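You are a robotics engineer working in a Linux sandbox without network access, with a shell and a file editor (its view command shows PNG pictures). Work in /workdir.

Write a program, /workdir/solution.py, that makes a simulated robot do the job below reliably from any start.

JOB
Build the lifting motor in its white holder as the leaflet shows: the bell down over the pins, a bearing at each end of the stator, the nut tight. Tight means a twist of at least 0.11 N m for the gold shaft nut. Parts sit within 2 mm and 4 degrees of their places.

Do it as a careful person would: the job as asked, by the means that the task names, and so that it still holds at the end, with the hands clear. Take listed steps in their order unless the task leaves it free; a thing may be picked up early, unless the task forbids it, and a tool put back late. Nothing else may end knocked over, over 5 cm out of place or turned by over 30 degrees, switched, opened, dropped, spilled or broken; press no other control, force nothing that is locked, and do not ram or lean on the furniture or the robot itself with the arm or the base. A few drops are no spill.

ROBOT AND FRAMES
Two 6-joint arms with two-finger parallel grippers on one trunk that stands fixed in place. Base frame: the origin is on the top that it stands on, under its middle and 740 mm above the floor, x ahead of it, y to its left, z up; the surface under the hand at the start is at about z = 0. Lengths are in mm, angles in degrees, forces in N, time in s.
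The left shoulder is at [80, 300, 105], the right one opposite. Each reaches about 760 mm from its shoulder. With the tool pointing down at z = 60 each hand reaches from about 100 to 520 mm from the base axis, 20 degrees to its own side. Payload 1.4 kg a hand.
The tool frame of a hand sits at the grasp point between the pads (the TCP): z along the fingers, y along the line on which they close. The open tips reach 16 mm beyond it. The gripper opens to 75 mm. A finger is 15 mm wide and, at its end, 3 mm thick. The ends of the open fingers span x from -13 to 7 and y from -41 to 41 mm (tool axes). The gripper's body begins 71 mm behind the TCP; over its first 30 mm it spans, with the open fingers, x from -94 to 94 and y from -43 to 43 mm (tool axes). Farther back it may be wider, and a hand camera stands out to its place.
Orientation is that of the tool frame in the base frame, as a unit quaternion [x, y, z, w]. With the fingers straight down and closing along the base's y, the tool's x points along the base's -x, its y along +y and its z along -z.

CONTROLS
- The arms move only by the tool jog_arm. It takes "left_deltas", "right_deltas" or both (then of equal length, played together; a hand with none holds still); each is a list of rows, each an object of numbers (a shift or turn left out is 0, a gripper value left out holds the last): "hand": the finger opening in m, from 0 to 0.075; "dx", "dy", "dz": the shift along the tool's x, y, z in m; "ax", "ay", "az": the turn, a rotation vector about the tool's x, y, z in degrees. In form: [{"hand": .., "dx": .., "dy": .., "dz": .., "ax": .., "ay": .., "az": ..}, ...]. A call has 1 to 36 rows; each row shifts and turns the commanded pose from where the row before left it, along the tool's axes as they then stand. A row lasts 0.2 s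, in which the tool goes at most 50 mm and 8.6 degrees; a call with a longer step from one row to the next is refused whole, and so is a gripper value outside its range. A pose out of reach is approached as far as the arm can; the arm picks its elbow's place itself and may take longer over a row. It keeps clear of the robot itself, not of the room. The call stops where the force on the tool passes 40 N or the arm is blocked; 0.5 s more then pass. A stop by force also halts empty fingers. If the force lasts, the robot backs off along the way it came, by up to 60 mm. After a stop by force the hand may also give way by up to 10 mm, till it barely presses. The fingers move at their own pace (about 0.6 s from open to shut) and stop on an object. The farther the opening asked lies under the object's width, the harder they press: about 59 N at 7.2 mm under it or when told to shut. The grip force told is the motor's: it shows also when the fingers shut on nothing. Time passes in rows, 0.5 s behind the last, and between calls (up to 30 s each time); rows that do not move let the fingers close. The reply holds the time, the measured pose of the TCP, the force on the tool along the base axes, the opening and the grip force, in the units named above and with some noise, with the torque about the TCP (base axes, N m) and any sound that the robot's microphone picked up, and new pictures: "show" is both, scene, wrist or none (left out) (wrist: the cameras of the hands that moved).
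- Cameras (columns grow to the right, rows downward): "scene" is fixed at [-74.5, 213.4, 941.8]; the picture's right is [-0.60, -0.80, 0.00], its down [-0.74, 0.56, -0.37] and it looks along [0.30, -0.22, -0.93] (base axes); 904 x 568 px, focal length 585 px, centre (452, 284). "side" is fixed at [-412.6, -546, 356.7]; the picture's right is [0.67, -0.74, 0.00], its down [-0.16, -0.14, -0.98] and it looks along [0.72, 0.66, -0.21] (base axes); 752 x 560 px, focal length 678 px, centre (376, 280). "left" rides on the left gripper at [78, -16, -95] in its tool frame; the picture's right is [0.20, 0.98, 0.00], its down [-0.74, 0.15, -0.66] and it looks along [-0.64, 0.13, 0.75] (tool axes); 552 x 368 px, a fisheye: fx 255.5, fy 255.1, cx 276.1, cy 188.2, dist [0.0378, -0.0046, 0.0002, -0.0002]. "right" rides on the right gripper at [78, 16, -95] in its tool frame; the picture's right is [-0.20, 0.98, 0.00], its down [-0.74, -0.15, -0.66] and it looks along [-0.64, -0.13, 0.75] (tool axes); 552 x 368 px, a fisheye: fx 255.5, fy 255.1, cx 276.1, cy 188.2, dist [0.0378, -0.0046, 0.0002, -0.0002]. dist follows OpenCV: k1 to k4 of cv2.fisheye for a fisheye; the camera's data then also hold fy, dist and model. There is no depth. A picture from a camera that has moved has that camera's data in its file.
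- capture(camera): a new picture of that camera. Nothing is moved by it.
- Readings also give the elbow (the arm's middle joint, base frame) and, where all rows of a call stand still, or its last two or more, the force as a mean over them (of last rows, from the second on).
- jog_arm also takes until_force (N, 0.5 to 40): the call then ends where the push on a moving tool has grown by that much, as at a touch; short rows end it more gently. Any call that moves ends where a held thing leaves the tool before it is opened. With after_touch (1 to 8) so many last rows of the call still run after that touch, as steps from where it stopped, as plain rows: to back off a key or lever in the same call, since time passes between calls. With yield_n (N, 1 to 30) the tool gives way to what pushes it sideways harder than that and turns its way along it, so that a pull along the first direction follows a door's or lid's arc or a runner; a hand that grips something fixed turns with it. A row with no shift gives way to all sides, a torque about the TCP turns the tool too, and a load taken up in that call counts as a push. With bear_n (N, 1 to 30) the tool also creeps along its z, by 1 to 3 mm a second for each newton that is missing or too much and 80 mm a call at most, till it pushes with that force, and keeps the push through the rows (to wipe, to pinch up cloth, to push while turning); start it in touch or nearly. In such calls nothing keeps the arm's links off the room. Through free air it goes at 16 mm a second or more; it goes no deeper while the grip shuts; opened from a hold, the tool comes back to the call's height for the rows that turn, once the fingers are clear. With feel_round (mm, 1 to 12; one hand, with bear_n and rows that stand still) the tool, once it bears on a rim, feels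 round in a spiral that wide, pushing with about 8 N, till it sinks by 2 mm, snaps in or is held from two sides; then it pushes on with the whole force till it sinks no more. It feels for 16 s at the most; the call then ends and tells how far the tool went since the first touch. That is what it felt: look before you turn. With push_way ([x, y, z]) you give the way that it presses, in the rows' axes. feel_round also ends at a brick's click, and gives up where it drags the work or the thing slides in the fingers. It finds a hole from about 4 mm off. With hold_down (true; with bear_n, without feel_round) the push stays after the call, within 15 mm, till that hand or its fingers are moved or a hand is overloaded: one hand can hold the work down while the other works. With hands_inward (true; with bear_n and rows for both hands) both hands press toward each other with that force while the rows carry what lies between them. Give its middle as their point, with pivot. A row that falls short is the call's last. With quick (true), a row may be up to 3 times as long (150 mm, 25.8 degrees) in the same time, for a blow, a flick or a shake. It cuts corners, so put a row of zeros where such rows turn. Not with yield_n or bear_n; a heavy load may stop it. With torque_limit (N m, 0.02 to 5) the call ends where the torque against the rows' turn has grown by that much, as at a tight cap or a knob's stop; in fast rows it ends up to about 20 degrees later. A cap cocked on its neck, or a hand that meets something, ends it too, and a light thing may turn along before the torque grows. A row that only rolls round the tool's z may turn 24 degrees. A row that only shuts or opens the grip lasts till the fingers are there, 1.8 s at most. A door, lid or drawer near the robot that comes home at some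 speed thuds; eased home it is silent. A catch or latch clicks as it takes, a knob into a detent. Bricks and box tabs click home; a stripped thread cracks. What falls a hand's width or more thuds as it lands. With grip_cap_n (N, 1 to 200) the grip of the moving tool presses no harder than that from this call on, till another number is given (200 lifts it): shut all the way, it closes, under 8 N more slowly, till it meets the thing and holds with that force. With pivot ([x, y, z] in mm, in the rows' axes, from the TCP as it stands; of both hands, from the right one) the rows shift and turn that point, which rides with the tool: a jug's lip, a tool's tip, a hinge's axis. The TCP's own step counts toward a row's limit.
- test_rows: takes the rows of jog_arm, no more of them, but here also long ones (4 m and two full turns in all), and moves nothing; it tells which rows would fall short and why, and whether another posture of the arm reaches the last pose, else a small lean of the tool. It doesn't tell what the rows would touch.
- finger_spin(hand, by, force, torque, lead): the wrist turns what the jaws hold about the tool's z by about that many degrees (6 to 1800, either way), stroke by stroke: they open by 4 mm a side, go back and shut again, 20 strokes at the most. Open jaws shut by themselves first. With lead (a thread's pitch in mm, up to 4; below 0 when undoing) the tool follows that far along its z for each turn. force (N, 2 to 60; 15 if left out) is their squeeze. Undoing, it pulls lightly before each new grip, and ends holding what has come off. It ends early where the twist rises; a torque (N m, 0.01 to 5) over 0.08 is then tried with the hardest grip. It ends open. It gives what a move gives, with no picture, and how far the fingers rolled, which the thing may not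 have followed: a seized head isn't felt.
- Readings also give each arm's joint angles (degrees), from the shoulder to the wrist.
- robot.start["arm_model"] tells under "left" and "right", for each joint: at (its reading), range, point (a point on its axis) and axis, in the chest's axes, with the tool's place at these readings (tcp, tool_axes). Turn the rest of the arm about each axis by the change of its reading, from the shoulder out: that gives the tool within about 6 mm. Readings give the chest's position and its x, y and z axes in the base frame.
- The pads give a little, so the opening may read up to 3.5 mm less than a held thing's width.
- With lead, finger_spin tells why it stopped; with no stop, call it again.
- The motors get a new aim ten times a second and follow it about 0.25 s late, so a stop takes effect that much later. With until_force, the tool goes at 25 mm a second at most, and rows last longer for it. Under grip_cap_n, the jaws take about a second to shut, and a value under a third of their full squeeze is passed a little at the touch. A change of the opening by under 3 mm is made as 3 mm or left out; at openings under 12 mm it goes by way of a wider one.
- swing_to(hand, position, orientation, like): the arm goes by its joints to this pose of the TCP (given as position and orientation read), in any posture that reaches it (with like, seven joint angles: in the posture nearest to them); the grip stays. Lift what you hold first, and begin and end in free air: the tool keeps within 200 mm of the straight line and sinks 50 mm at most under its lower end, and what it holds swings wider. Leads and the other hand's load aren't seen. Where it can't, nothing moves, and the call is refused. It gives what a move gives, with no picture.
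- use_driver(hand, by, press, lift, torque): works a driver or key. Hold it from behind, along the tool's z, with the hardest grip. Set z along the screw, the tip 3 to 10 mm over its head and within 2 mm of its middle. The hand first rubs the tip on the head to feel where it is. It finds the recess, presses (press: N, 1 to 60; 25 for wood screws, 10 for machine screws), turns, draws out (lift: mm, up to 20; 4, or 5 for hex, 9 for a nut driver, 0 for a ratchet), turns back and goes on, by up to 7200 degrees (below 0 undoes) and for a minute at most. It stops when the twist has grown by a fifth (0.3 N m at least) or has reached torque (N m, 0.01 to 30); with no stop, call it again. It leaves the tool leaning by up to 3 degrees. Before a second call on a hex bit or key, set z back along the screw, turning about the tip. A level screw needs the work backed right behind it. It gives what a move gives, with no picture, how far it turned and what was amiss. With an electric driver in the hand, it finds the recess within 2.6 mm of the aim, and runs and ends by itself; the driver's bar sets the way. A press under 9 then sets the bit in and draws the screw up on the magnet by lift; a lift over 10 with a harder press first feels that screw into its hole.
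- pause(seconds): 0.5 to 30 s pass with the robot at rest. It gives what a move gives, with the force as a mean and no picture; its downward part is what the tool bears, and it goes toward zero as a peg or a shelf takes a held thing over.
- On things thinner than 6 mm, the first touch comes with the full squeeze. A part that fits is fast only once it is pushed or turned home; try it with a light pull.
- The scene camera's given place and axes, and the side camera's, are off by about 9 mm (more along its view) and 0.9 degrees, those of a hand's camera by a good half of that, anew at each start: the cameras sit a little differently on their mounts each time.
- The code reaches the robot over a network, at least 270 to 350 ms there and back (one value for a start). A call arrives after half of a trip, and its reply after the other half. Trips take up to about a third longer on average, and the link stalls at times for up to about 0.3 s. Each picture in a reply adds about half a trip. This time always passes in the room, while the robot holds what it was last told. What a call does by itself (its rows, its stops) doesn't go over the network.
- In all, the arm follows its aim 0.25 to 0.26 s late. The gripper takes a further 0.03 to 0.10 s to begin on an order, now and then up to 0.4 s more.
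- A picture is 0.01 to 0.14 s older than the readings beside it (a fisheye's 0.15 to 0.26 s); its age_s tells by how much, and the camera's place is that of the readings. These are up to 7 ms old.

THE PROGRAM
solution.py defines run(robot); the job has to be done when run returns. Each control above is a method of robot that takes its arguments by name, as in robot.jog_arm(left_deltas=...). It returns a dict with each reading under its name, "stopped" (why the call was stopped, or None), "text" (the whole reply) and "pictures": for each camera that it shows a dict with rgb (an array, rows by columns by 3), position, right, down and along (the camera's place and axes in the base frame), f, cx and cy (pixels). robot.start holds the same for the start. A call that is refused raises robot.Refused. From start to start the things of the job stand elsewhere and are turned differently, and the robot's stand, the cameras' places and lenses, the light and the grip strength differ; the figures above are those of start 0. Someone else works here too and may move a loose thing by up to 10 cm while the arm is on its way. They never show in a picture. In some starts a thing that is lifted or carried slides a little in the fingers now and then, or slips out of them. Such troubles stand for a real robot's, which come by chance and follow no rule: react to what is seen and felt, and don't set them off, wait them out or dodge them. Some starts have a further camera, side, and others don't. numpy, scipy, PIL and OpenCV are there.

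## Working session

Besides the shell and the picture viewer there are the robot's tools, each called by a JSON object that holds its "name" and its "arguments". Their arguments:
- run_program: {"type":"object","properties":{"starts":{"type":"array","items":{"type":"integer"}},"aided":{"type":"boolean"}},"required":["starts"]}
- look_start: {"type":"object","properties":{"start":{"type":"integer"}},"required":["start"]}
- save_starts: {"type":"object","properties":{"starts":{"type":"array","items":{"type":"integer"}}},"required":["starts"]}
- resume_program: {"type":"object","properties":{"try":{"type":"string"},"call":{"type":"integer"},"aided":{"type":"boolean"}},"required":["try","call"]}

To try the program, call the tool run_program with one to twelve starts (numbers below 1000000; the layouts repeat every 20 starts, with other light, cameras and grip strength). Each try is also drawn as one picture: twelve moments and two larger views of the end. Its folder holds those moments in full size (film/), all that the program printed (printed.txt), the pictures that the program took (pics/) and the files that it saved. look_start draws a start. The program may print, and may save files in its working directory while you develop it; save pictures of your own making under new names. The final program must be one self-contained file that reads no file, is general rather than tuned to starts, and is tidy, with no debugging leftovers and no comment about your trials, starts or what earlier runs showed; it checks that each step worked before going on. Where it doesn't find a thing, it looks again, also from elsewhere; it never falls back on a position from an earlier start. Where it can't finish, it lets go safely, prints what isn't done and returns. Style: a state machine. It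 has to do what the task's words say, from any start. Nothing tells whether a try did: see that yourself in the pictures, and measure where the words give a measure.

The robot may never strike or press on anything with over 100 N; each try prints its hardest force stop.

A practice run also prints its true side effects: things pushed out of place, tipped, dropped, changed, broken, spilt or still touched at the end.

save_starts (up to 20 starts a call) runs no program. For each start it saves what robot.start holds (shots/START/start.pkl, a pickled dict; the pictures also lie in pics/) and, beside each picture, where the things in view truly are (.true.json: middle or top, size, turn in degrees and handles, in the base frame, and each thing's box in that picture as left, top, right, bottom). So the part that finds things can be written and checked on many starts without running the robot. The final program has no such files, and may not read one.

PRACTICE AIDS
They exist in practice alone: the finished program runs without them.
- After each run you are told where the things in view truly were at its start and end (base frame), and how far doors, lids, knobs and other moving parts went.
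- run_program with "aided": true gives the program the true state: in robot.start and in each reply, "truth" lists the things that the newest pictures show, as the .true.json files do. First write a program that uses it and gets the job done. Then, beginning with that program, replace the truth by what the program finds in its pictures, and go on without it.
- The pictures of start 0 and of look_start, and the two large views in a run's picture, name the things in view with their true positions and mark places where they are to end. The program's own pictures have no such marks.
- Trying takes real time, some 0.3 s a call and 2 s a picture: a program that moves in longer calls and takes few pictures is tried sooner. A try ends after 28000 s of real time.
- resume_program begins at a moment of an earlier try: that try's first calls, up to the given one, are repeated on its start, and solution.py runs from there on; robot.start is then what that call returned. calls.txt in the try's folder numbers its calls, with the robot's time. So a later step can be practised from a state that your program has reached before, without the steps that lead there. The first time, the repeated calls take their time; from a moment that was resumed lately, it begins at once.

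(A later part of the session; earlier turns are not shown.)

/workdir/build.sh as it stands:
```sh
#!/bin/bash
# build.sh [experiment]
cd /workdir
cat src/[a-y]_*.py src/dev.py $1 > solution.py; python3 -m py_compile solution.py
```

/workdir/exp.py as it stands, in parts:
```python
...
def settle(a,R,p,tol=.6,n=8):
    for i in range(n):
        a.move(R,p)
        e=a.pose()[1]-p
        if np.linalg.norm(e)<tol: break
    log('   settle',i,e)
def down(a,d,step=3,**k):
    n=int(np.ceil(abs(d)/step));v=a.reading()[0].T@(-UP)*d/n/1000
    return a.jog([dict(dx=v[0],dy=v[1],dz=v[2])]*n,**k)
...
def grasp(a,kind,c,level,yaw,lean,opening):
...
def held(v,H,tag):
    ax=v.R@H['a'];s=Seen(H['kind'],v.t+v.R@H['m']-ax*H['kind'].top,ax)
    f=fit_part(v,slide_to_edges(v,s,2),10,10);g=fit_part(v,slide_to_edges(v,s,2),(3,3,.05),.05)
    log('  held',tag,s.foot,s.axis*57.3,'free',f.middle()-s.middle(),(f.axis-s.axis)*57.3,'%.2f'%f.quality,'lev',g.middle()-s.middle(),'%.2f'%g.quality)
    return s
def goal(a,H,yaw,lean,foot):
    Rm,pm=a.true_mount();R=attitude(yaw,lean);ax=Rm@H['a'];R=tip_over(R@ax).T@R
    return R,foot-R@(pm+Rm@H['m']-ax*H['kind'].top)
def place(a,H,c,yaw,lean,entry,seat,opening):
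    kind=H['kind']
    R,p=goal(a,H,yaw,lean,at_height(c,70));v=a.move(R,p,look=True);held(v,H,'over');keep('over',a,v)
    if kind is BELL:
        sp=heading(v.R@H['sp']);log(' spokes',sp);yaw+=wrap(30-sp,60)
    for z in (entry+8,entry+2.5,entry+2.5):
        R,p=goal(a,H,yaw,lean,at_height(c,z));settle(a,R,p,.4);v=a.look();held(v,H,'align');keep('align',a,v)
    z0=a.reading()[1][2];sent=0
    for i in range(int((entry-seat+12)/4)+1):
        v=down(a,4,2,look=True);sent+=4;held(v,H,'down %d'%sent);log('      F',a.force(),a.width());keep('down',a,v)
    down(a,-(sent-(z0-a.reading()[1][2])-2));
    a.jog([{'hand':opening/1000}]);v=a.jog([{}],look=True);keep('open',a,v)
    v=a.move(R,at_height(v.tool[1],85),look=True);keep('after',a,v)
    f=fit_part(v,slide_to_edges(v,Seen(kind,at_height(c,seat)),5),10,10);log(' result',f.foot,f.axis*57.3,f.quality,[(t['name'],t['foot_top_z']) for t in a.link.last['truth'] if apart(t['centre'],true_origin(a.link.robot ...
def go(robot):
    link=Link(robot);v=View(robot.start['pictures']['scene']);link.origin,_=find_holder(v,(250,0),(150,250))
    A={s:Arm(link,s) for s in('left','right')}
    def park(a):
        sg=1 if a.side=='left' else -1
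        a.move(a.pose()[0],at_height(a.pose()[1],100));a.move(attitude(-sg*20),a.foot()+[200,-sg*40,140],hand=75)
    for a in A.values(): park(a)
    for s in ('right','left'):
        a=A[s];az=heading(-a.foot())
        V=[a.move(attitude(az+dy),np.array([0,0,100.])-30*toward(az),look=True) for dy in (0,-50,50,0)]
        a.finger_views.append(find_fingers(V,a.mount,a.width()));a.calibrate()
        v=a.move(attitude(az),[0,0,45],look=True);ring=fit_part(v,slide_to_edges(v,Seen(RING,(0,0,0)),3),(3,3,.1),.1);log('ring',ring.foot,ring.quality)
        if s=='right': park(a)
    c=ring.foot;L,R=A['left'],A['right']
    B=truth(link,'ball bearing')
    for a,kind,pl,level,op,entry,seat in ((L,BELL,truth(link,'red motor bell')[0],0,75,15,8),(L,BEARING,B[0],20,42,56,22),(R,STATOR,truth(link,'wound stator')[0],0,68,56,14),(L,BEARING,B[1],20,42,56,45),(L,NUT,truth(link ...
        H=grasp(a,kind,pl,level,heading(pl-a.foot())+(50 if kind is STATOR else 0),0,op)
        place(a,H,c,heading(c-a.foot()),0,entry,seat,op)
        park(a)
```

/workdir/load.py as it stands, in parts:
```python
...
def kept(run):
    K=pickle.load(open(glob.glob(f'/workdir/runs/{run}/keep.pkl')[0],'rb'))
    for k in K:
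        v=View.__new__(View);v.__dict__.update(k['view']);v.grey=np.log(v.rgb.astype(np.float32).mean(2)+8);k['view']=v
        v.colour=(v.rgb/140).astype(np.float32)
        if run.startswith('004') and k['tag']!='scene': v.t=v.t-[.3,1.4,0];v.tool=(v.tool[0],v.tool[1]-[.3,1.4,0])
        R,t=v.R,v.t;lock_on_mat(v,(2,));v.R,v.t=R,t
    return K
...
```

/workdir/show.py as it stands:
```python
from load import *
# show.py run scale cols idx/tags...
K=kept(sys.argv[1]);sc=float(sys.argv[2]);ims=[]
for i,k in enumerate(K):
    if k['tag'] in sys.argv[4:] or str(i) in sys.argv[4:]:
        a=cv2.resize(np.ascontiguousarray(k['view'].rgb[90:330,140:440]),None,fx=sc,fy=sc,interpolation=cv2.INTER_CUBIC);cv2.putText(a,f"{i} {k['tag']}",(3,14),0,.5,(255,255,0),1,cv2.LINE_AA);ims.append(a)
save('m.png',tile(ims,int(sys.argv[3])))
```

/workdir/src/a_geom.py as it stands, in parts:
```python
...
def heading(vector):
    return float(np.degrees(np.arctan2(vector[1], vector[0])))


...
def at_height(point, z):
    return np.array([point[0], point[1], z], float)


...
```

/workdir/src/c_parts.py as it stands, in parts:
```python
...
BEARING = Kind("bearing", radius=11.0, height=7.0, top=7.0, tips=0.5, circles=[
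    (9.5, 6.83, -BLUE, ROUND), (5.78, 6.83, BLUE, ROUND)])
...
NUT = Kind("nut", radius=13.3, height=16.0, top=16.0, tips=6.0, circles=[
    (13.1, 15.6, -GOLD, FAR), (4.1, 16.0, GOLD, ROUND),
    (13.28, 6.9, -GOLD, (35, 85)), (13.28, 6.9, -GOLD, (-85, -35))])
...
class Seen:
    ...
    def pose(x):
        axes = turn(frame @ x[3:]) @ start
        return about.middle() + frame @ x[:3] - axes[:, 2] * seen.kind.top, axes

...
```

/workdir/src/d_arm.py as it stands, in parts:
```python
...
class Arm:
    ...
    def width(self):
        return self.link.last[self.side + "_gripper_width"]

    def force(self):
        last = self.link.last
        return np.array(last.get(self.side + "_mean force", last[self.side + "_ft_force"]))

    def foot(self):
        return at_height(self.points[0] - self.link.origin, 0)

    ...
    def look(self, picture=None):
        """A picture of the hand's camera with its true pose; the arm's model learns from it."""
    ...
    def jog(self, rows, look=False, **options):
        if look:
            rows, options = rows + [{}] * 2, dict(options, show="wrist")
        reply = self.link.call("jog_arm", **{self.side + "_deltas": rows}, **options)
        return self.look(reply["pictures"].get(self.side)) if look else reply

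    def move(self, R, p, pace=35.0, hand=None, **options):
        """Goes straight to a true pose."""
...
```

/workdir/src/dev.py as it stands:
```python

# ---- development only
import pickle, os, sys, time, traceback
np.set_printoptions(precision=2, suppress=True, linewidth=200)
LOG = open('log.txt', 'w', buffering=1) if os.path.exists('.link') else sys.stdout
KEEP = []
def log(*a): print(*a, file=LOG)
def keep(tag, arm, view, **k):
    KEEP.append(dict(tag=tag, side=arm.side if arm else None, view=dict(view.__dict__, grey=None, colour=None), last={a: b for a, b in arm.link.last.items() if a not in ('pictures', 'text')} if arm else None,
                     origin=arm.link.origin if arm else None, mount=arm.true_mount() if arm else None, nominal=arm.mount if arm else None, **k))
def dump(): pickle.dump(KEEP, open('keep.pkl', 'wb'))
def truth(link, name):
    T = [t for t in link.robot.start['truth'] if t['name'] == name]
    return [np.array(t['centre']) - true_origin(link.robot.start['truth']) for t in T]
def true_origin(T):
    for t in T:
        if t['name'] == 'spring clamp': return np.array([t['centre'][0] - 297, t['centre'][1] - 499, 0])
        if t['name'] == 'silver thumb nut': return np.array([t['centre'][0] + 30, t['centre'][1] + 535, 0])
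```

```bash
cd /workdir && tail -n +23 runs/007_start19/log.txt | cut -c1-150 | head -60
```

```text
      F [ 0.59 -0.49 -0.04] 57.0
  held down 16 [-0.14  0.42  8.11] [-0.16  0.18 57.3 ] free [ 1.95 -1.05 -3.02] [-2.87 -0.06 -0.08] 0.58 lev [-0.09 -0.05 -0.01] 0.57
      F [ 1.57 -2.    1.63] 57.0
  held down 20 [-0.16  0.42  8.12] [-0.18  0.19 57.3 ] free [ 0.61 -0.24 -1.04] [-0.56  0.35 -0.01] 0.56 lev [-0.09 -0.11 -0.01] 0.57
      F [ 3.07 -3.89  5.42] 57.0
 result [ 0.92 -0.3   7.17] [-0.76  0.53 57.29] 0.925 [('red motor bell', [8.0, 56.0])]
bearing seen [ 61.83 270.24  20.01] 1.0 2 [-0.55 -1.52  1.61]
   settle 3 [ 0.11  0.24 -0.37]
bearing seen [ 61.84 270.25  20.  ] 1.0 1 [ 0.64 -0.93  0.39]
   settle 3 [-0.29  0.46 -0.08]
 gripped 20.5 59.9 [ 62.42 271.68  20.  ] 0.9508196721311475 [ 60.82 271.47  35.58] [ 0.97 -0.09  0.02]
  held lift [ 62.73 271.64  38.93] [-0.11  0.03 57.3 ] free [ 0.29  0.   -0.34] [-0.02  0.84 -0.01] 0.97 lev [ 0.04 -0.03 -0.  ] 0.98
  held lift2 [ 61.18 271.69  78.85] [-0.07 -0.   57.3 ] free [ 0.41  0.   -0.48] [-0.55  1.82 -0.03] 0.98 lev [ 0.05 -0.05 -0.  ] 0.93
  held over [-0.65 -1.12 70.87] [-0.49 -0.63 57.29] free [-0.17 -0.01  0.29] [ 1.28  1.29 -0.  ] 0.90 lev [-0.01 -0.1  -0.  ] 0.92
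   settle 7 [-0.1   0.08 -0.33]
  held align [ 0.1   0.27 63.67] [ 0.02 -0.07 57.3 ] free [ 1.33 -1.   -2.32] [-0.36  1.06 -0.01] 0.90 lev [-0.08 -0.07 -0.  ] 0.87
   settle 4 [-0.02 -0.11 -0.04]
  held align [ 0.06 -0.08 58.19] [-0.05  0.03 57.3 ] free [ 0.81 -0.65 -1.46] [-0.11  0.07 -0.  ] 0.89 lev [-0.02 -0.02 -0.  ] 0.92
   settle 7 [0.79 0.81 0.6 ]
  held align [-0.34  0.07 58.91] [ 0.05 -0.05 57.3 ] free [ 0.22 -0.27 -0.44] [ 0.36  0.45 -0.  ] 0.90 lev [-0.06 -0.09 -0.  ] 0.85
  held down 4 [-0.52  0.33 55.7 ] [-0.   -0.01 57.3 ] free [ 0.16 -0.22 -0.45] [ 0.88 -0.25 -0.01] 0.85 lev [-0.13 -0.03 -0.  ] 0.89
      F [ 1.68 -2.99  0.93] 20.5
  held down 8 [ 0.2  -0.44 53.97] [-0.23  0.21 57.3 ] free [ 0.39 -0.39 -0.73] [-0.35  0.26 -0.  ] 0.90 lev [-0.05 -0.08 -0.  ] 0.92
      F [ 1.1  -1.82  1.08] 20.5
  held down 12 [ 0.3  -0.23 49.29] [-0.26  0.2  57.3 ] free [ 0.5  -0.45 -0.93] [-0.38  0.58 -0.01] 0.85 lev [-0.04 -0.06 -0.  ] 0.84
      F [-0.19 -0.19  0.69] 20.5
  held down 16 [ 0.35 -0.32 46.35] [-0.28  0.24 57.3 ] free [-0.04 -0.13  0.05] [ 0.36  0.57 -0.  ] 0.89 lev [-0.02 -0.15  0.  ] 0.89
      F [0.   0.06 0.48] 20.5
  held down 20 [ 0.45 -0.48 42.97] [-0.32  0.31 57.3 ] free [ 0.29 -0.41 -0.03] [-1.28  5.77 -0.34] 0.82 lev [ 0.01 -0.14 -0.  ] 0.66
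      F [ 1.22 -1.35  1.25] 20.5
  held down 24 [ 0.47 -0.54 39.31] [-0.38  0.37 57.3 ] free [-0.28 -0.05  0.72] [ 0.34  3.7  -0.14] 0.75 lev [ 0.02 -0.18  0.  ] 0.70
      F [-0.06  0.09  0.23] 20.5
  held down 28 [ 0.39 -0.41 35.37] [-0.38  0.4  57.3 ] free [ 1.29 -0.9  -2.31] [-1.46 -1.42 -0.04] 0.67 lev [-0.03 -0.06 -0.  ] 0.59
      F [-0.06  0.13  0.4 ] 20.5
  held down 32 [ 0.55 -0.58 33.15] [-0.44  0.45 57.3 ] free [ 0.17 -0.24  0.18] [-0.27  3.39 -0.13] 0.51 lev [ 0.1  -0.12 -0.  ] 0.49
      F [-0.4  -0.16  1.2 ] 20.5
  held down 36 [ 0.68 -0.67 29.03] [-0.41  0.44 57.3 ] free [-0.2  -0.01  0.56] [-0.21  2.02 -0.05] 0.62 lev [ 0.03 -0.14  0.  ] 0.57
      F [-0.07  0.24  1.03] 20.5
  held down 40 [ 0.56 -0.48 23.99] [-0.38  0.43 57.3 ] free [ 0.44 -0.41 -0.86] [ 0.65 -1.03 -0.  ] 0.59 lev [ 0.01 -0.14 -0.  ] 0.57
      F [ 0.22 -0.5   0.86] 20.5
  held down 44 [ 0.8  -0.8  19.95] [-0.42  0.47 57.3 ] free [-0.25 -0.01  0.19] [ 1.82 -0.75 -0.01] 0.66 lev [-0.04 -0.18  0.  ] 0.66
      F [-0.22 -0.02  1.2 ] 20.5
  held down 48 [ 0.66 -0.6  15.97] [-0.42  0.47 57.3 ] free [ 0.3  -0.34 -0.12] [-1.66  1.55 -0.07] 0.56 lev [ 0.08 -0.17  0.  ] 0.56
      F [-0.54  0.03  0.53] 20.5
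 result [-0.7   7.76 25.32] [-1.49  0.3  57.28] 0.18032786885245902 [('red motor bell', [51.0, 103.0]), ('ball bearing', [59.0, 68.0])]
stator seen [-142.34 -173.57    0.03] 0.9272727272727272 1 [-1.   -1.74 -0.76]
   settle 7 [-0.24 -0.49 -0.59]
stator seen [-142.34 -173.57    0.03] 0.9272727272727272 0 [ 0.41 -0.21 -0.82]
   settle 5 [0.09 0.1  0.15]
 gripped 43.2 60.1 [-141.79 -173.64    0.03] 0.8787878787878788 [-141.81 -174.53   35.63] [0.18 0.9  0.53]
  held lift [-141.22 -172.54   17.67] [-0.06 -0.21 57.3 ] free [ 0.03 -0.01  0.03] [ 0.37  0.23 -0.  ] 0.92 lev [-0.04 -0.02 -0.  ] 0.90
  held lift2 [-143.   -173.07   76.73] [-0.04 -0.12 57.3 ] free [-0.07 -0.12  0.17] [-0.07  0.4  -0.  ] 0.90 lev [-0.06 -0.05  0.  ] 0.90
  held over [ 1.29  1.84 73.22] [-0.31 -0.88 57.29] free [-0.25 -0.26  0.32] [ 0.29 -0.24 -0.  ] 0.85 lev [-0.11 -0.05  0.01] 0.84
   settle 7 [-0.61 -0.48  0.23]
  held align [ 0.06 -1.53 64.02] [ 0.04  0.19 57.3 ] free [-0.22 -0.24  0.34] [ 0.41 -0.23 -0.  ] 0.85 lev [-0.09 -0.04  0.01] 0.83
   settle 7 [-1.24 -0.6  -0.38]
  held align [-0.98 -0.92 57.7 ] [ 0.37  0.17 57.3 ] free [-0.19 -0.18  0.29] [ 0.33 -0.06 -0.  ] 0.87 lev [-0.08 -0.02  0.01] 0.88
   settle 7 [-1.28 -0.63 -1.36]
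  held align [-1.36 -1.1  57.44] [ 0.16  0.3  57.3 ] free [-0.19 -0.18  0.33] [ 0.45 -0.01 -0.  ] 0.90 lev [-0.07 -0.01  0.01] 0.87
  held down 4 [-1.16 -0.9  54.52] [ 0.15  0.26 57.3 ] free [-0.17 -0.24  0.34] [ 0.51 -0.18 -0.  ] 0.88 lev [-0.07 -0.05  0.01] 0.86
```

View /workdir/runs/007_start19/film.png

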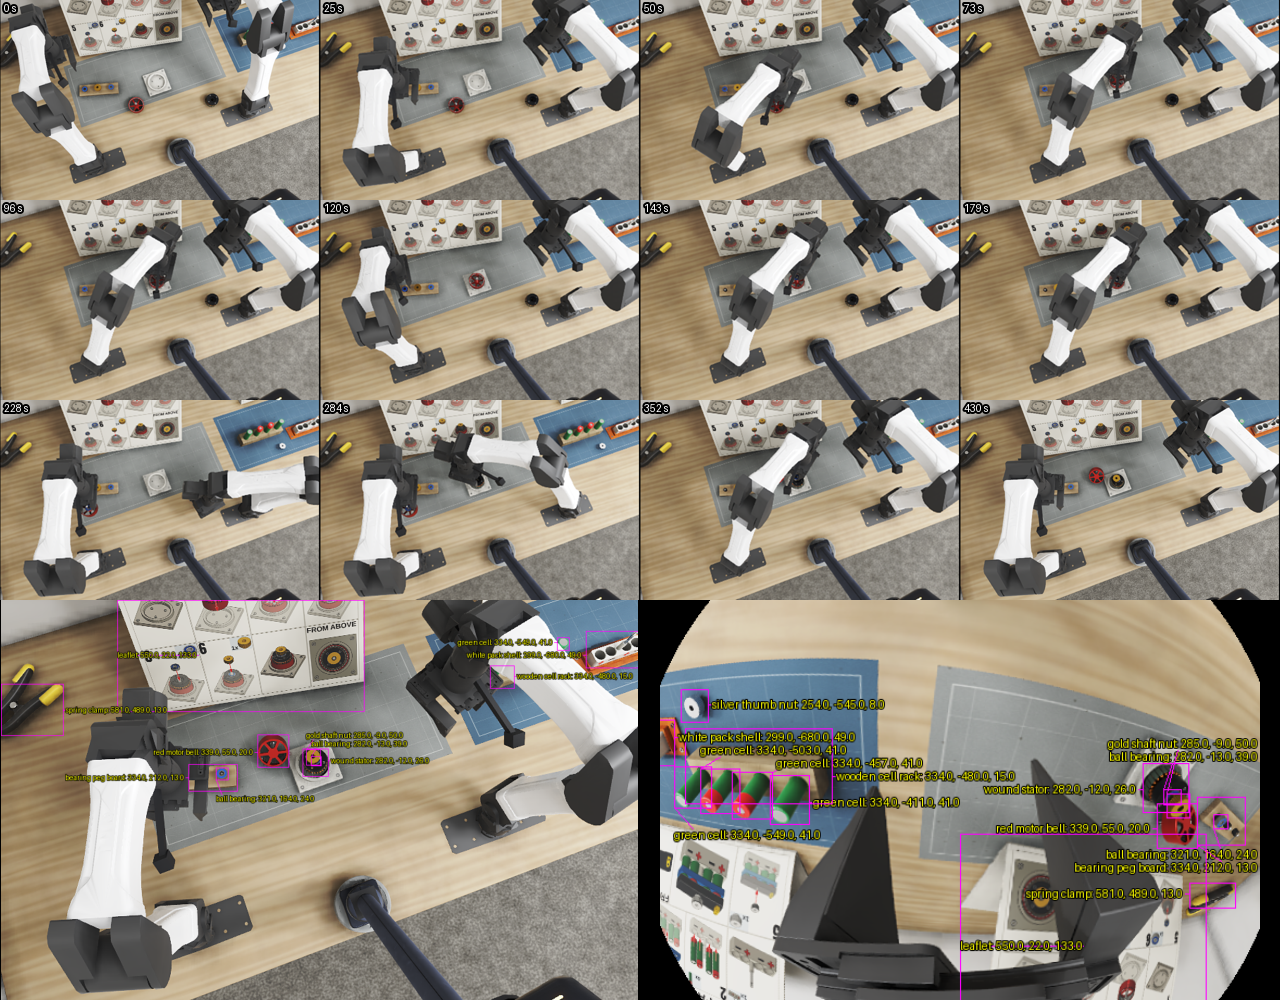

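```bash
cd /workdir && cat > t1.py <<'E'
from load import *
K=kept('007_start19')
for i,k in enumerate(K):
    if k['tag'] in('align','open','after','over'): print(i,k['tag'],k['side'],k['last'][k['side']+'_joint angles'],k['view'].tool[1],k['last'][k['side']+'_position']-k['origin'],k['last'][k['side']+'_gripper_width'],k['last'][k['side']+'_grip_force'],k['last']['stopped'])
E
python3 t1.py; python3 show.py 007_start19 1.3 4 17 18 21 24 28 31 34 35 36 37 40 43
```

```text
4 over left [53.5, 35.1, 0.0, 63.1, 80.8, 89.7, 3.9] [  2.38   0.74 100.55] [-23.2  -7.9 104.4] 57.0 60.0 None
5 align left [52.1, 35.0, 0.0, 75.0, 69.8, 89.5, 19.5] [-1.75  0.13 49.96] [-25.9  -8.7  53.5] 57.0 60.2 None
6 align left [52.0, 35.3, 0.0, 76.0, 68.8, 89.5, 19.8] [-1.51  0.77 43.63] [-26.2  -7.9  47.4] 57.0 60.3 None
7 align left [52.1, 35.3, 0.0, 76.6, 68.4, 89.8, 19.9] [-2.    2.18 41.45] [-27.   -7.3  45.2] 57.0 60.1 None
13 open left [52.0, 35.3, 0.0, 78.0, 66.3, 89.7, 20.0] [-1.02  0.61 34.71] [-25.8  -8.4  38.3] 74.9 0.0 None
14 after left [52.0, 34.8, 0.0, 68.0, 77.6, 89.7, 19.9] [-1.33  1.1  82.12] [-26.7  -7.1  86.3] 74.9 0.0 None
19 over left [54.3, 35.1, 0.0, 66.5, 78.1, 90.5, 4.0] [-2.03 -0.34 86.5 ] [-27.   -9.1  90. ] 20.5 60.0 None
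20 align left [53.9, 34.7, 0.0, 68.6, 76.0, 89.7, 3.8] [-1.14  1.2  79.3 ] [-26.3  -7.9  82.8] 20.5 60.2 None
21 align left [53.9, 34.6, 0.0, 70.0, 74.7, 89.7, 3.6] [-1.19  0.89 73.82] [-26.4  -8.4  77.6] 20.5 59.9 None
22 align left [53.8, 34.6, 0.0, 69.9, 74.8, 89.6, 3.6] [-1.58  1.   74.53] [-25.7  -7.6  78.5] 20.5 60.2 None
35 open left [53.9, 35.1, 0.0, 78.5, 65.3, 90.1, 3.7] [-0.61  2.46 33.56] [-25.9  -7.3  36.9] 35.5 0.1 None
36 after left [53.8, 35.0, 0.0, 68.6, 76.1, 89.5, 3.6] [-1.37  0.61 77.72] [-26.2  -7.7  81.6] 35.5 0.0 None
41 over right [52.0, 28.9, 0.0, 70.4, 77.5, 87.5, 2.8] [  0.41   0.68 108.81] [-28.6  -1.7 113.5] 43.2 59.8 None
42 align right [52.2, 29.2, 0.0, 72.1, 76.5, 87.9, 3.2] [-0.61 -2.02 99.63] [-30.3  -3.4 104.3] 43.2 60.3 None
43 align right [52.3, 29.3, 0.0, 73.4, 75.3, 87.6, 3.0] [-1.44 -1.43 93.31] [-31.6  -2.6  98.4] 43.2 59.8 None
44 align right [52.5, 29.3, 0.0, 73.6, 75.1, 87.8, 3.4] [-1.95 -1.53 93.05] [-32.2  -2.5  97.8] 43.2 60.2 None
59 open right [52.4, 29.6, 0.0, 83.8, 64.1, 87.9, 3.1] [-2.22 -2.71 45.96] [-31.8  -3.1  50.6] 68.2 0.1 None
60 after right [52.4, 29.1, 0.0, 75.6, 73.3, 87.9, 3.0] [-2.27 -2.52 85.79] [-32.1  -3.3  90.4] 68.2 0.0 None
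65 over left [53.3, 35.7, 0.0, 63.3, 79.9, 89.9, 3.3] [ 5.27 -0.75 95.74] [-19.8  -9.3  99.1] 20.2 59.9 None
66 align left [53.3, 34.5, 0.0, 66.7, 77.0, 89.4, 3.3] [ 3.13 -0.57 88.86] [-21.3  -9.   92.6] 20.2 60.0 None
67 align left [53.3, 34.7, 0.0, 67.5, 76.2, 89.5, 3.2] [ 3.58 -0.15 84.2 ] [-20.9  -8.8  87.5] 20.2 59.9 None
68 align left [53.3, 34.7, 0.0, 67.5, 76.2, 89.5, 3.2] [ 3.64 -0.16 84.2 ] [-20.9  -8.8  87.5] 20.2 59.9 None
75 open left [53.3, 34.8, 0.0, 73.4, 70.2, 89.5, 3.2] [ 3.62 -0.02 57.86] [-20.7  -9.2  61.5] 42.2 0.0 None
76 after left [53.3, 34.6, 0.0, 68.3, 75.7, 89.5, 3.2] [ 3.05  0.73 80.75] [-21.6  -7.9  85.2] 42.2 0.1 None
81 over left [53.8, 33.8, 0.0, 66.7, 77.7, 90.0, 3.7] [ 0.51  0.74 93.51] [-24.3  -8.1  97.2] 25.6 59.6 None
82 align left [53.8, 33.4, 0.0, 69.1, 75.6, 89.6, 3.7] [-1.19  0.43 85.73] [-25.6  -8.   89.1] 25.6 59.9 None
83 align left [53.7, 33.4, 0.0, 70.4, 74.2, 89.5, 3.5] [-0.58  1.02 79.69] [-25.2  -7.9  83.4] 25.6 60.6 None
84 align left [53.6, 33.3, 0.0, 70.5, 74.2, 89.8, 3.8] [-0.36  1.15 80.27] [-24.6  -7.3  83.6] 25.6 60.2 None
89 open left [53.8, 33.1, 0.0, 73.8, 70.9, 90.0, 3.9] [-0.06  1.68 67.39] [-25.3  -7.7  70.7] 45.8 0.1 None
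90 after left [53.7, 33.3, 0.0, 69.7, 75.1, 89.9, 3.7] [-0.2   1.74 84.22] [-24.9  -7.1  87.6] 45.8 0.1 None
```

View /workdir/pics/m.png

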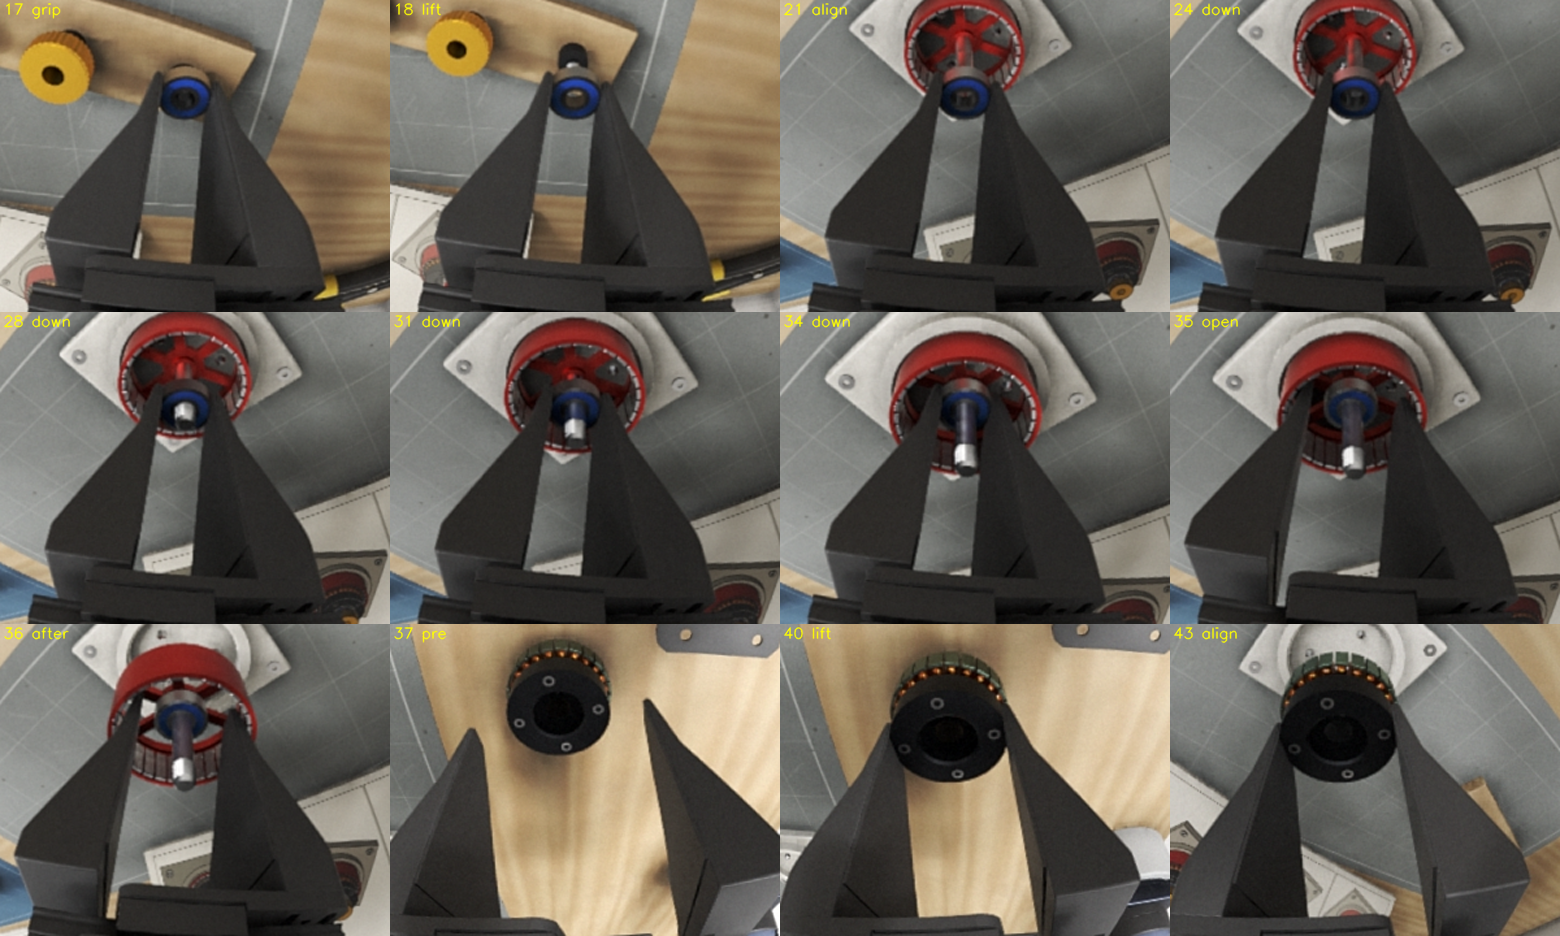

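```bash
cd /workdir && python3 - <<'E'
s=open('exp.py').read()
s=s.replace("""    for i in range(n):
        a.move(R,p)
        e=a.pose()[1]-p
""","""    E=[(a.pose()[1]-p)@R]
    for i in range(n):
        a.move(R,p)
        e=a.pose()[1]-p;E.append(e@R)
""").replace("log('   settle',i,e)","log('   settle',i,' '.join('%.1f,%.1f,%.1f |'%tuple(e) for e in E))")
s=s.replace("a.jog([{'hand':opening/1000}])","a.jog([{'hand':min(75,a.width()+(7 if kind is BEARING else 14))/1000}])")
s=s.replace("for z in (entry+8,entry+2.5,entry+2.5)","for z in (entry+8,entry+2.5)")
s=s.replace("(L,NUT,truth(link,'gold shaft nut')[0],20,46,56,56)):","):")
s+="""    a=L;pl=truth(link,'gold shaft nut')[0];H=grasp(a,NUT,pl,20,heading(pl-a.foot()),0,46);yaw=heading(c-a.foot())
    for z in (70,62,58.5):
        R,p=goal(a,H,yaw,0,at_height(c,z));settle(a,R,p,.4);v=a.look();held(v,H,'align');keep('align',a,v)
    for i in range(3):
        v=down(a,3,2,look=True);held(v,H,'down');log('      F',a.force(),a.width());keep('down',a,v)
"""
open('exp.py','w').write(s)
E
./build.sh exp.py
```

```text
(no output)
```

{"name": "run_program", "arguments": {"starts": [19], "aided": true}}

```text
start 19: the program ran to its end; ended at 379 s after 267 calls; force stops 0; side effects: lift nut is still touched; picture: runs/008_start19/film.png
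truly, at the start (base frame, mm): red motor bell middle [222.0, 96.0, 24.0], turned 135.0 degrees; ball bearing middle [346.0, 260.0, 24.0], turned -105.0 degrees; wound stator middle [142.0, -184.0, 16.0], turned -125.0 degrees; ball bearing middle [320.0, 164.0, 24.0], turned -105.0 degrees; gold shaft nut middle [333.0, 212.0, 28.0], turned 75.0 degrees; bearing peg board middle [333.0, 212.0, 13.0], turned -105.0 degrees; green cell middle [334.0, -411.0, 41.0], turned 90.0 degrees; green cell middle [334.0, -457.0, 41.0], turned 90.0 degrees; wooden cell rack middle [334.0, -480.0, 15.0], turned -90.0 degrees; green cell middle [334.0, -503.0, 41.0], turned 90.0 degrees; green cell middle [334.0, -549.0, 41.0], turned 90.0 degrees; spring clamp middle [581.0, 489.0, 13.0], turned 125.0 degrees; silver thumb nut middle [254.0, -545.0, 8.0], turned 90.0 degrees; leaflet middle [550.0, 22.0, 133.0], turned -100.0 degrees; white pack shell middle [299.0, -680.0, 49.0], turned -90.0 degrees; leaflet middle [588.0, -680.0, 133.0], turned -90.0 degrees
truly, at the end (base frame, mm): red motor bell middle [284.0, -10.0, 32.0], turned 149.0 degrees; ball bearing middle [285.0, -10.0, 19.0], turned -150.0 degrees; wound stator middle [285.0, -10.0, 31.0], turned -174.0 degrees; ball bearing middle [284.0, -10.0, 43.0], turned -117.0 degrees; gold shaft nut middle [284.0, -10.0, 63.0], turned 40.0 degrees; green cell middle [334.0, -411.0, 41.0], turned 90.0 degrees; bearing peg board middle [333.0, 212.0, 13.0], turned -105.0 degrees; green cell middle [334.0, -457.0, 41.0], turned 90.0 degrees; leaflet middle [550.0, 22.0, 133.0], turned -100.0 degrees; wooden cell rack middle [334.0, -480.0, 15.0], turned -90.0 degrees; green cell middle [334.0, -503.0, 41.0], turned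 90.0 degrees; silver thumb nut middle [254.0, -545.0, 8.0], turned 90.0 degrees; green cell middle [334.0, -549.0, 41.0], turned 90.0 degrees; white pack shell middle [299.0, -680.0, 49.0], turned -90.0 degrees
```

```bash
cd /workdir && grep -E "settle|result|seen|gripped" runs/008_start19/log.txt | cut -c1-230; sed -n '/^stator seen/,$p' runs/008_start19/log.txt | grep -E "down|F |align" | awk '{ if ($1=="F") print "   ",$0; else printf "%s", substr($0,7,36)}' | cut -c1-120
```

```text
bell seen [-62.11 105.83  -0.04] 0.95 1 [ 0.33 -0.12  1.26]
   settle 1 -0.3,0.4,-1.3 | -0.4,0.5,-0.6 | 0.3,0.3,0.0 |
bell seen [-62.11 105.83  -0.04] 0.95 0 [-0.02  1.59 -2.16]
   settle 5 1.2,1.1,2.2 | 0.4,-0.0,1.2 | -0.1,0.5,0.5 | -0.5,0.1,-1.3 | -0.6,0.3,-0.7 | 0.5,-0.0,0.4 | 0.3,-0.1,0.4 |
 gripped 57.0 59.7 [-62.61 105.36  -0.05] 0.79375 [-63.5  106.28  25.36] [-0.54  0.29  0.03]
   settle 7 -1.2,0.3,-52.4 | -0.1,-0.4,-2.3 | -0.3,0.8,0.5 | 1.0,1.1,3.6 | 1.8,-0.3,1.7 | 0.8,0.4,1.1 | -1.9,-0.5,-1.2 | 0.4,-0.1,-1.6 | -1.0,0.4,-1.7 |
   settle 5 -0.1,-0.3,-7.1 | -0.0,-1.5,-2.7 | 0.8,1.1,1.4 | -1.2,-0.6,1.4 | -0.4,0.4,1.2 | 0.3,0.2,1.0 | -0.3,0.3,-0.0 |
 result [ 0.79 -0.14  6.85] [-0.98  1.26 57.28] 0.8625 [('red motor bell', [8.0, 56.0])]
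bearing seen [ 61.83 270.17  20.01] 1.0 2 [ 1.5  -2.89  2.49]
   settle 7 -2.0,-2.9,-2.5 | 0.4,-1.3,0.9 | 0.5,0.1,1.0 | 0.5,0.5,0.8 | 0.4,-0.2,0.8 | 0.5,-0.4,0.7 | 0.5,-0.0,0.7 | -1.4,-0.0,-1.3 | 0.1,0.0,-1.6 |
bearing seen [ 61.77 270.29  20.  ] 0.9672131147540983 1 [ 0.12 -0.01 -0.58]
   settle 7 -0.2,-0.1,0.6 | -0.8,0.3,0.8 | -0.5,0.5,0.8 | 0.9,-0.0,0.8 | 0.7,0.6,0.7 | 0.6,0.1,0.3 | 0.5,0.1,0.3 | -0.5,-0.6,-0.4 | -0.6,-0.3,-0.4 |
 gripped 20.5 60.0 [ 62.34 271.13  20.  ] 0.9180327868852459 [ 61.67 270.97  35.89] [-0.54  0.15  0.2 ]
   settle 7 -0.8,0.4,-8.8 | 0.3,1.1,-2.2 | 0.9,-0.5,-0.2 | 0.5,-0.8,0.8 | -0.1,-0.5,1.1 | -0.3,0.1,0.8 | -0.1,0.2,0.4 | -0.6,0.1,0.3 | 0.1,0.2,1.9 |
   settle 3 0.2,-0.4,-2.7 | -0.1,0.0,0.8 | 0.8,-0.2,-0.8 | 0.4,0.1,-0.3 | 0.1,0.2,-0.3 |
 result [ 0.13  0.22 16.17] [ 0.23 -0.25 57.3 ] 0.8032786885245902 [('red motor bell', [8.0, 56.0]), ('ball bearing', [15.0, 22.0])]
stator seen [-142.33 -173.59    0.02] 0.9151515151515152 1 [-0.01 -2.41 -0.42]
   settle 7 2.8,0.2,0.4 | 0.3,0.3,0.8 | 0.1,0.9,0.7 | -0.1,0.9,0.5 | 0.1,0.0,0.6 | 0.1,-0.5,-0.4 | -0.7,0.1,-0.6 | -0.3,-0.3,-0.6 | 0.4,-0.6,0.3 |
stator seen [-142.33 -173.59    0.02] 0.9151515151515152 0 [-0.21 -0.29 -0.41]
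   settle 4 0.3,0.3,0.4 | 0.7,0.6,1.5 | 0.3,-0.1,0.9 | -0.5,-0.4,-0.5 | -0.7,-0.1,-0.4 | 0.1,0.3,0.4 |
 gripped 43.2 60.2 [-142.49 -173.57    0.04] 0.8424242424242424 [-142.42 -174.88   35.59] [ 0.08 -1.07 -0.12]
   settle 7 -1.7,2.3,-8.2 | -1.1,-0.3,-2.6 | 0.6,0.7,2.6 | 0.8,-0.3,2.5 | 0.2,-0.6,1.9 | -0.7,-0.2,-0.6 | -0.9,-0.5,-0.9 | -0.3,0.1,-0.6 | 0.5,0.6,-0.2 |
   settle 7 0.9,-1.3,-5.6 | -0.6,-0.5,-4.5 | 0.6,0.7,0.3 | 0.6,0.5,0.8 | 0.4,-0.7,1.9 | -0.6,0.5,0.8 | -0.9,-0.3,0.5 | -0.3,-0.1,0.4 | -0.4,0.0,0.3 |
 result [-0.09 -0.85 14.98] [-0.04  0.27 57.3 ] 0.8242424242424242 [('red motor bell', [8.0, 56.0]), ('ball bearing', [15.0, 22.0]), ('wound stator', [15.0, 46.0])]
bearing seen [ 35.82 173.66  20.  ] 1.0 1 [-1.02  0.19  0.67]
   settle 6 1.0,0.1,-0.7 | 1.1,-1.5,2.2 | 0.4,-0.7,1.9 | -0.5,0.6,-0.5 | -0.3,-0.0,-0.7 | 0.0,-0.3,-0.8 | -0.5,-0.2,-0.6 | 0.0,0.2,0.2 |
bearing seen [ 35.84 173.64  20.  ] 1.0 1 [-0.33 -1.11 -1.47]
   settle 7 -0.1,-1.1,1.5 | 0.0,-0.8,1.0 | 0.1,0.1,0.7 | 0.4,-0.0,0.7 | -0.4,0.7,-1.7 | 0.8,0.4,-1.1 | 0.1,0.4,-0.6 | 0.4,0.5,0.1 | 0.3,-0.2,0.4 |
 gripped 20.5 59.4 [ 36.96 173.35  19.99] 0.9180327868852459 [ 35.57 174.02  35.35] [-1.87  0.86  0.1 ]
   settle 7 -1.0,2.4,-10.5 | 0.4,0.9,-0.5 | 0.6,0.6,-0.0 | -0.7,-0.9,0.3 | -0.5,-0.7,0.6 | 0.4,-0.3,1.2 | 0.5,0.0,1.2 | -0.2,-0.3,0.5 | -0.7,-0.4,-1.0 |
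   settle 1 -0.2,-0.8,-5.5 | 0.0,-0.9,-1.2 | 0.2,-0.0,-0.0 |
 result [ 0.71 -0.77 41.75] [ 0.11 -6.22 56.96] 0.9508196721311475 [('red motor bell', [8.0, 56.0]), ('ball bearing', [15.0, 22.0]), ('wound stator', [15.0, 47.0]), ('ball bearing', [42.0, 53.0])]
nut seen [ 49.16 222.    20.01] 0.8214285714285714 1 [-0.18 -0.35 -0.04]
   settle 0 0.2,-0.4,0.0 | 0.3,-0.0,0.1 |
nut seen [ 49.1  221.93  20.01] 0.8392857142857143 1 [ 0.31  0.3  -0.9 ]
   settle 2 -0.3,0.5,0.9 | -0.1,-0.5,0.9 | 0.1,-0.3,0.7 | -0.2,-0.3,0.0 |
 gripped 25.6 59.8 [ 48.92 221.72  20.02] 0.75 [ 47.62 221.83  41.09] [-0.49 -0.06  0.17]
   settle 6 141.0,177.3,-8.2 | -0.7,2.3,-2.1 | -1.5,1.7,-0.9 | -1.3,-1.6,-0.2 | 1.3,-0.3,4.0 | 0.4,-0.7,0.2 | -0.3,-0.2,-0.3 | -0.2,-0.1,-0.2 |
   settle 1 0.3,-0.1,-7.3 | 0.6,0.0,-1.0 | 0.1,0.2,0.2 |
   settle 4 0.4,0.3,-3.3 | -0.1,0.2,-1.6 | 0.3,-0.8,1.3 | -0.1,0.4,-1.5 | -0.1,0.2,-1.3 | 0.1,0.3,-0.1 |
 align [ 0.51 -1.51 64.08] [-0.19 -0 align [ 0.07  0.59 58.06] [ 0.02  0 down 4 [-0.27  0.19 55.46] [ 0.09            F 
 down 8 [-0.89 -0.57 51.27] [ 0.13            F [ 2.14  2.75 -0.37] 43.2
 down 12 [-0.88 -0.61 47.47] [ 0.12           F [ 2.21  3.25 -0.12] 43.2
 down 16 [-0.99 -0.8  43.39] [ 0.07           F [ 1.36  1.58 -0.36] 43.2
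 down 20 [-1.03 -0.88 40.01] [ 0.04           F [ 1.44  2.22 -0.49] 43.2
 down 24 [-1.01 -0.9  35.53] [ 0.02           F [ 2.19  2.62 -0.5 ] 43.2
 down 28 [-1.06 -1.1  31.97] [-0.             F [ 1.24  1.75 -0.32] 43.2
 down 32 [-0.81 -0.9  29.81] [-0.07           F [ 0.2   1.04 -0.52] 43.2
 down 36 [-0.42 -0.66 25.4 ] [-0.17           F [-0.34  0.22 -0.82] 43.2
 down 40 [-0.08 -0.48 22.18] [-0.26           F [ 0.1   1.26 -0.42] 43.2
 down 44 [-0.24 -0.72 18.47] [-0.3            F [ 0.83  1.49 -0.02] 43.2
 down 48 [-0.11 -0.63 15.2 ] [-0.32           F [0.87 1.7  1.1 ] 43.2
 down 52 [-0.11 -0.65 15.18] [-0.45           F [1.11 2.15 3.86] 43.2
 down 56 [-0.1  -0.63 15.16] [-0.53           F [1.89 2.53 5.5 ] 43.2
 align [-0.58 -0.67 64.02] [ 0.24 -0 align [-0.76  0.03 58.86] [-0.05 -0 down 4 [-1.43  0.96 55.65] [ 0.04 -          F 
 down 8 [-1.4   0.98 55.61] [-0.3             F [ 2.05 -3.42  3.12] 20.5
 down 12 [-1.42  1.   55.61] [-0.47           F [ 1.24 -2.03  5.59] 20.5
 down 16 [-1.41  0.92 55.56] [-0.77           F [ 0.99 -2.13  6.14] 20.5
 down 20 [-1.39  0.98 55.48] [-1.06           F [ 1.49 -2.99  7.86] 20.5
 down 24 [-1.43  0.98 55.48] [-1.2            F [ 0.79 -0.78  8.81] 20.5
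 align [-0.33  0.33 69.33] [ 0.01 -0 align [-0.17  0.44 61.77] [ 0.15  0 align [ 0.89  0.17 58.74] [-0.05  0 down [ 0.82
 down [ 0.76 -0.29 54.46] [ 0.11  0.          F [ 1.05 -1.22  1.76] 25.6
 down [ 0.77 -0.31 54.47] [ 0.14  0.          F [ 1.9  -2.56  4.18] 25.6
```

```bash
cd /workdir && cp exp.py exp_stack.py && cat > solution.py <<'E'
import numpy as np
def run(robot):
    print(list(robot.start.keys()))
    def say(r): print(r['stopped'],r['left_position'],r['left_joint angles'][-1],r['left_ft_force'],r['left_ft_torque'],r['left_gripper_width'],[l for l in r['text'].split('\n') if not l.startswith(('left_','right_','chest'))])
    def tr():
        r=robot.capture(camera='left');print([(t['name'][:9],t['centre'],t['yaw'],t['tilt']) for t in r['truth'] if abs(t['centre'][0]-284)+abs(t['centre'][1]+10)<20])
    tr()
    for by in (180,720,1800,1800,1800):
        r=robot.finger_spin(hand='left',by=by,force=15,torque=0.16,lead=1.25);say(r);tr()
        if r['stopped'] or 'rose' in r['text']: break
E
```

```text
(no output)
```

{"name": "resume_program", "arguments": {"try": "runs/008_start19", "call": 267, "aided": true}}

```text
start 19: the program ran to its end; ended at 414 s after 3 calls; force stops 0; side effects: lift nut is still touched; picture: runs/009_start19/film.png
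truly, at the start (base frame, mm): red motor bell middle [222.0, 96.0, 24.0], turned 135.0 degrees; ball bearing middle [346.0, 260.0, 24.0], turned -105.0 degrees; wound stator middle [142.0, -184.0, 16.0], turned -125.0 degrees; ball bearing middle [320.0, 164.0, 24.0], turned -105.0 degrees; gold shaft nut middle [333.0, 212.0, 28.0], turned 75.0 degrees; bearing peg board middle [333.0, 212.0, 13.0], turned -105.0 degrees; green cell middle [334.0, -411.0, 41.0], turned 90.0 degrees; green cell middle [334.0, -457.0, 41.0], turned 90.0 degrees; wooden cell rack middle [334.0, -480.0, 15.0], turned -90.0 degrees; green cell middle [334.0, -503.0, 41.0], turned 90.0 degrees; green cell middle [334.0, -549.0, 41.0], turned 90.0 degrees; spring clamp middle [581.0, 489.0, 13.0], turned 125.0 degrees; silver thumb nut middle [254.0, -545.0, 8.0], turned 90.0 degrees; leaflet middle [550.0, 22.0, 133.0], turned -100.0 degrees; white pack shell middle [299.0, -680.0, 49.0], turned -90.0 degrees; leaflet middle [588.0, -680.0, 133.0], turned -90.0 degrees
truly, at the end (base frame, mm): red motor bell middle [284.0, -10.0, 32.0], turned 148.0 degrees; ball bearing middle [284.0, -10.0, 19.0], turned -151.0 degrees; wound stator middle [284.0, -10.0, 31.0], turned -175.0 degrees; ball bearing middle [284.0, -10.0, 43.0], turned -118.0 degrees; gold shaft nut middle [284.0, -10.0, 63.0], turned -59.0 degrees; green cell middle [334.0, -411.0, 41.0], turned 90.0 degrees; green cell middle [334.0, -457.0, 41.0], turned 90.0 degrees; bearing peg board middle [333.0, 212.0, 13.0], turned -105.0 degrees; leaflet middle [550.0, 22.0, 133.0], turned -100.0 degrees; wooden cell rack middle [334.0, -480.0, 15.0], turned -90.0 degrees; green cell middle [334.0, -503.0, 41.0], turned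 90.0 degrees; silver thumb nut middle [254.0, -545.0, 8.0], turned 90.0 degrees; green cell middle [334.0, -549.0, 41.0], turned 90.0 degrees; white pack shell middle [299.0, -680.0, 49.0], turned -90.0 degrees
['stopped', 'text', 'clock', 'left_position', 'left_orientation', 'left_ft_force', 'left_mean force', 'left_ft_torque', 'left_gripper_width', 'left_grip_force', 'left_joint angles', 'left_elbow', 'right_position', 'right_orientation', 'right_ft_force', 'right_mean force', 'right_ft_torque', 'right_gripper_width', 'right_grip_force', 'right_joint angles', 'right_elbow', "left joints allow a turn about the tool's z of", 'chest position', 'chest axes', 'truth', 'pictures', 'arm_model']
[('red motor', [284.0, -10.0, 32.0], 149.0, 0), ('ball bear', [285.0, -10.0, 19.0], -150.0, 0), ('wound sta', [285.0, -10.0, 31.0], -174.0, 0), ('ball bear', [284.0, -10.0, 43.0], -117.0, 0), ('gold shaf', [284.0, -10.0, 63.0], 40.0, 0)]
the arm has no room for the strokes [277.6, -11.3, 74.2] -117.7 [0.1, 1.4, -0.3] [-0.03, -0.01, -0.02] 26.2 ['clock: 413.4', 'fingers rolled: 103.0', 'strokes: 5', 'stopped: the arm has no room for the strokes']
[('red motor', [284.0, -10.0, 32.0], 148.0, 0), ('ball bear', [284.0, -10.0, 19.0], -151.0, 0), ('wound sta', [284.0, -10.0, 31.0], -175.0, 0), ('ball bear', [284.0, -10.0, 43.0], -118.0, 0), ('gold shaf', [284.0, -10.0, 63.0], -59.0, 0)]
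```

```bash
cd /workdir && cat runs/009_start19/calls.txt | tail -4; cat > solution.py <<'E'
import numpy as np
def run(robot):
    print(robot.start['text'])
    def say(r): print(r['stopped'],r['left_position'],r['left_joint angles'],r['left_ft_force'],r['left_ft_torque'],r['left_gripper_width'],[l for l in r['text'].split('\n') if not l.startswith(('left_','right_','chest'))])
    def tr():
        r=robot.capture(camera='left');print([(t['name'][:9],t['centre'],t['yaw'],t['tilt']) for t in r['truth'] if abs(t['centre'][0]-284)+abs(t['centre'][1]+10)<20])
    say(robot.jog_arm(left_deltas=[{'dz':-.003}]))
    for by in (60,60,180,720):
        r=robot.finger_spin(hand='left',by=by,force=15,torque=0.16,lead=1.25);say(r);tr()
E
```

```text
267 378.9 s jog_arm
268 379.4 s capture
269 413.4 s finger_spin
270 413.6 s capture
```

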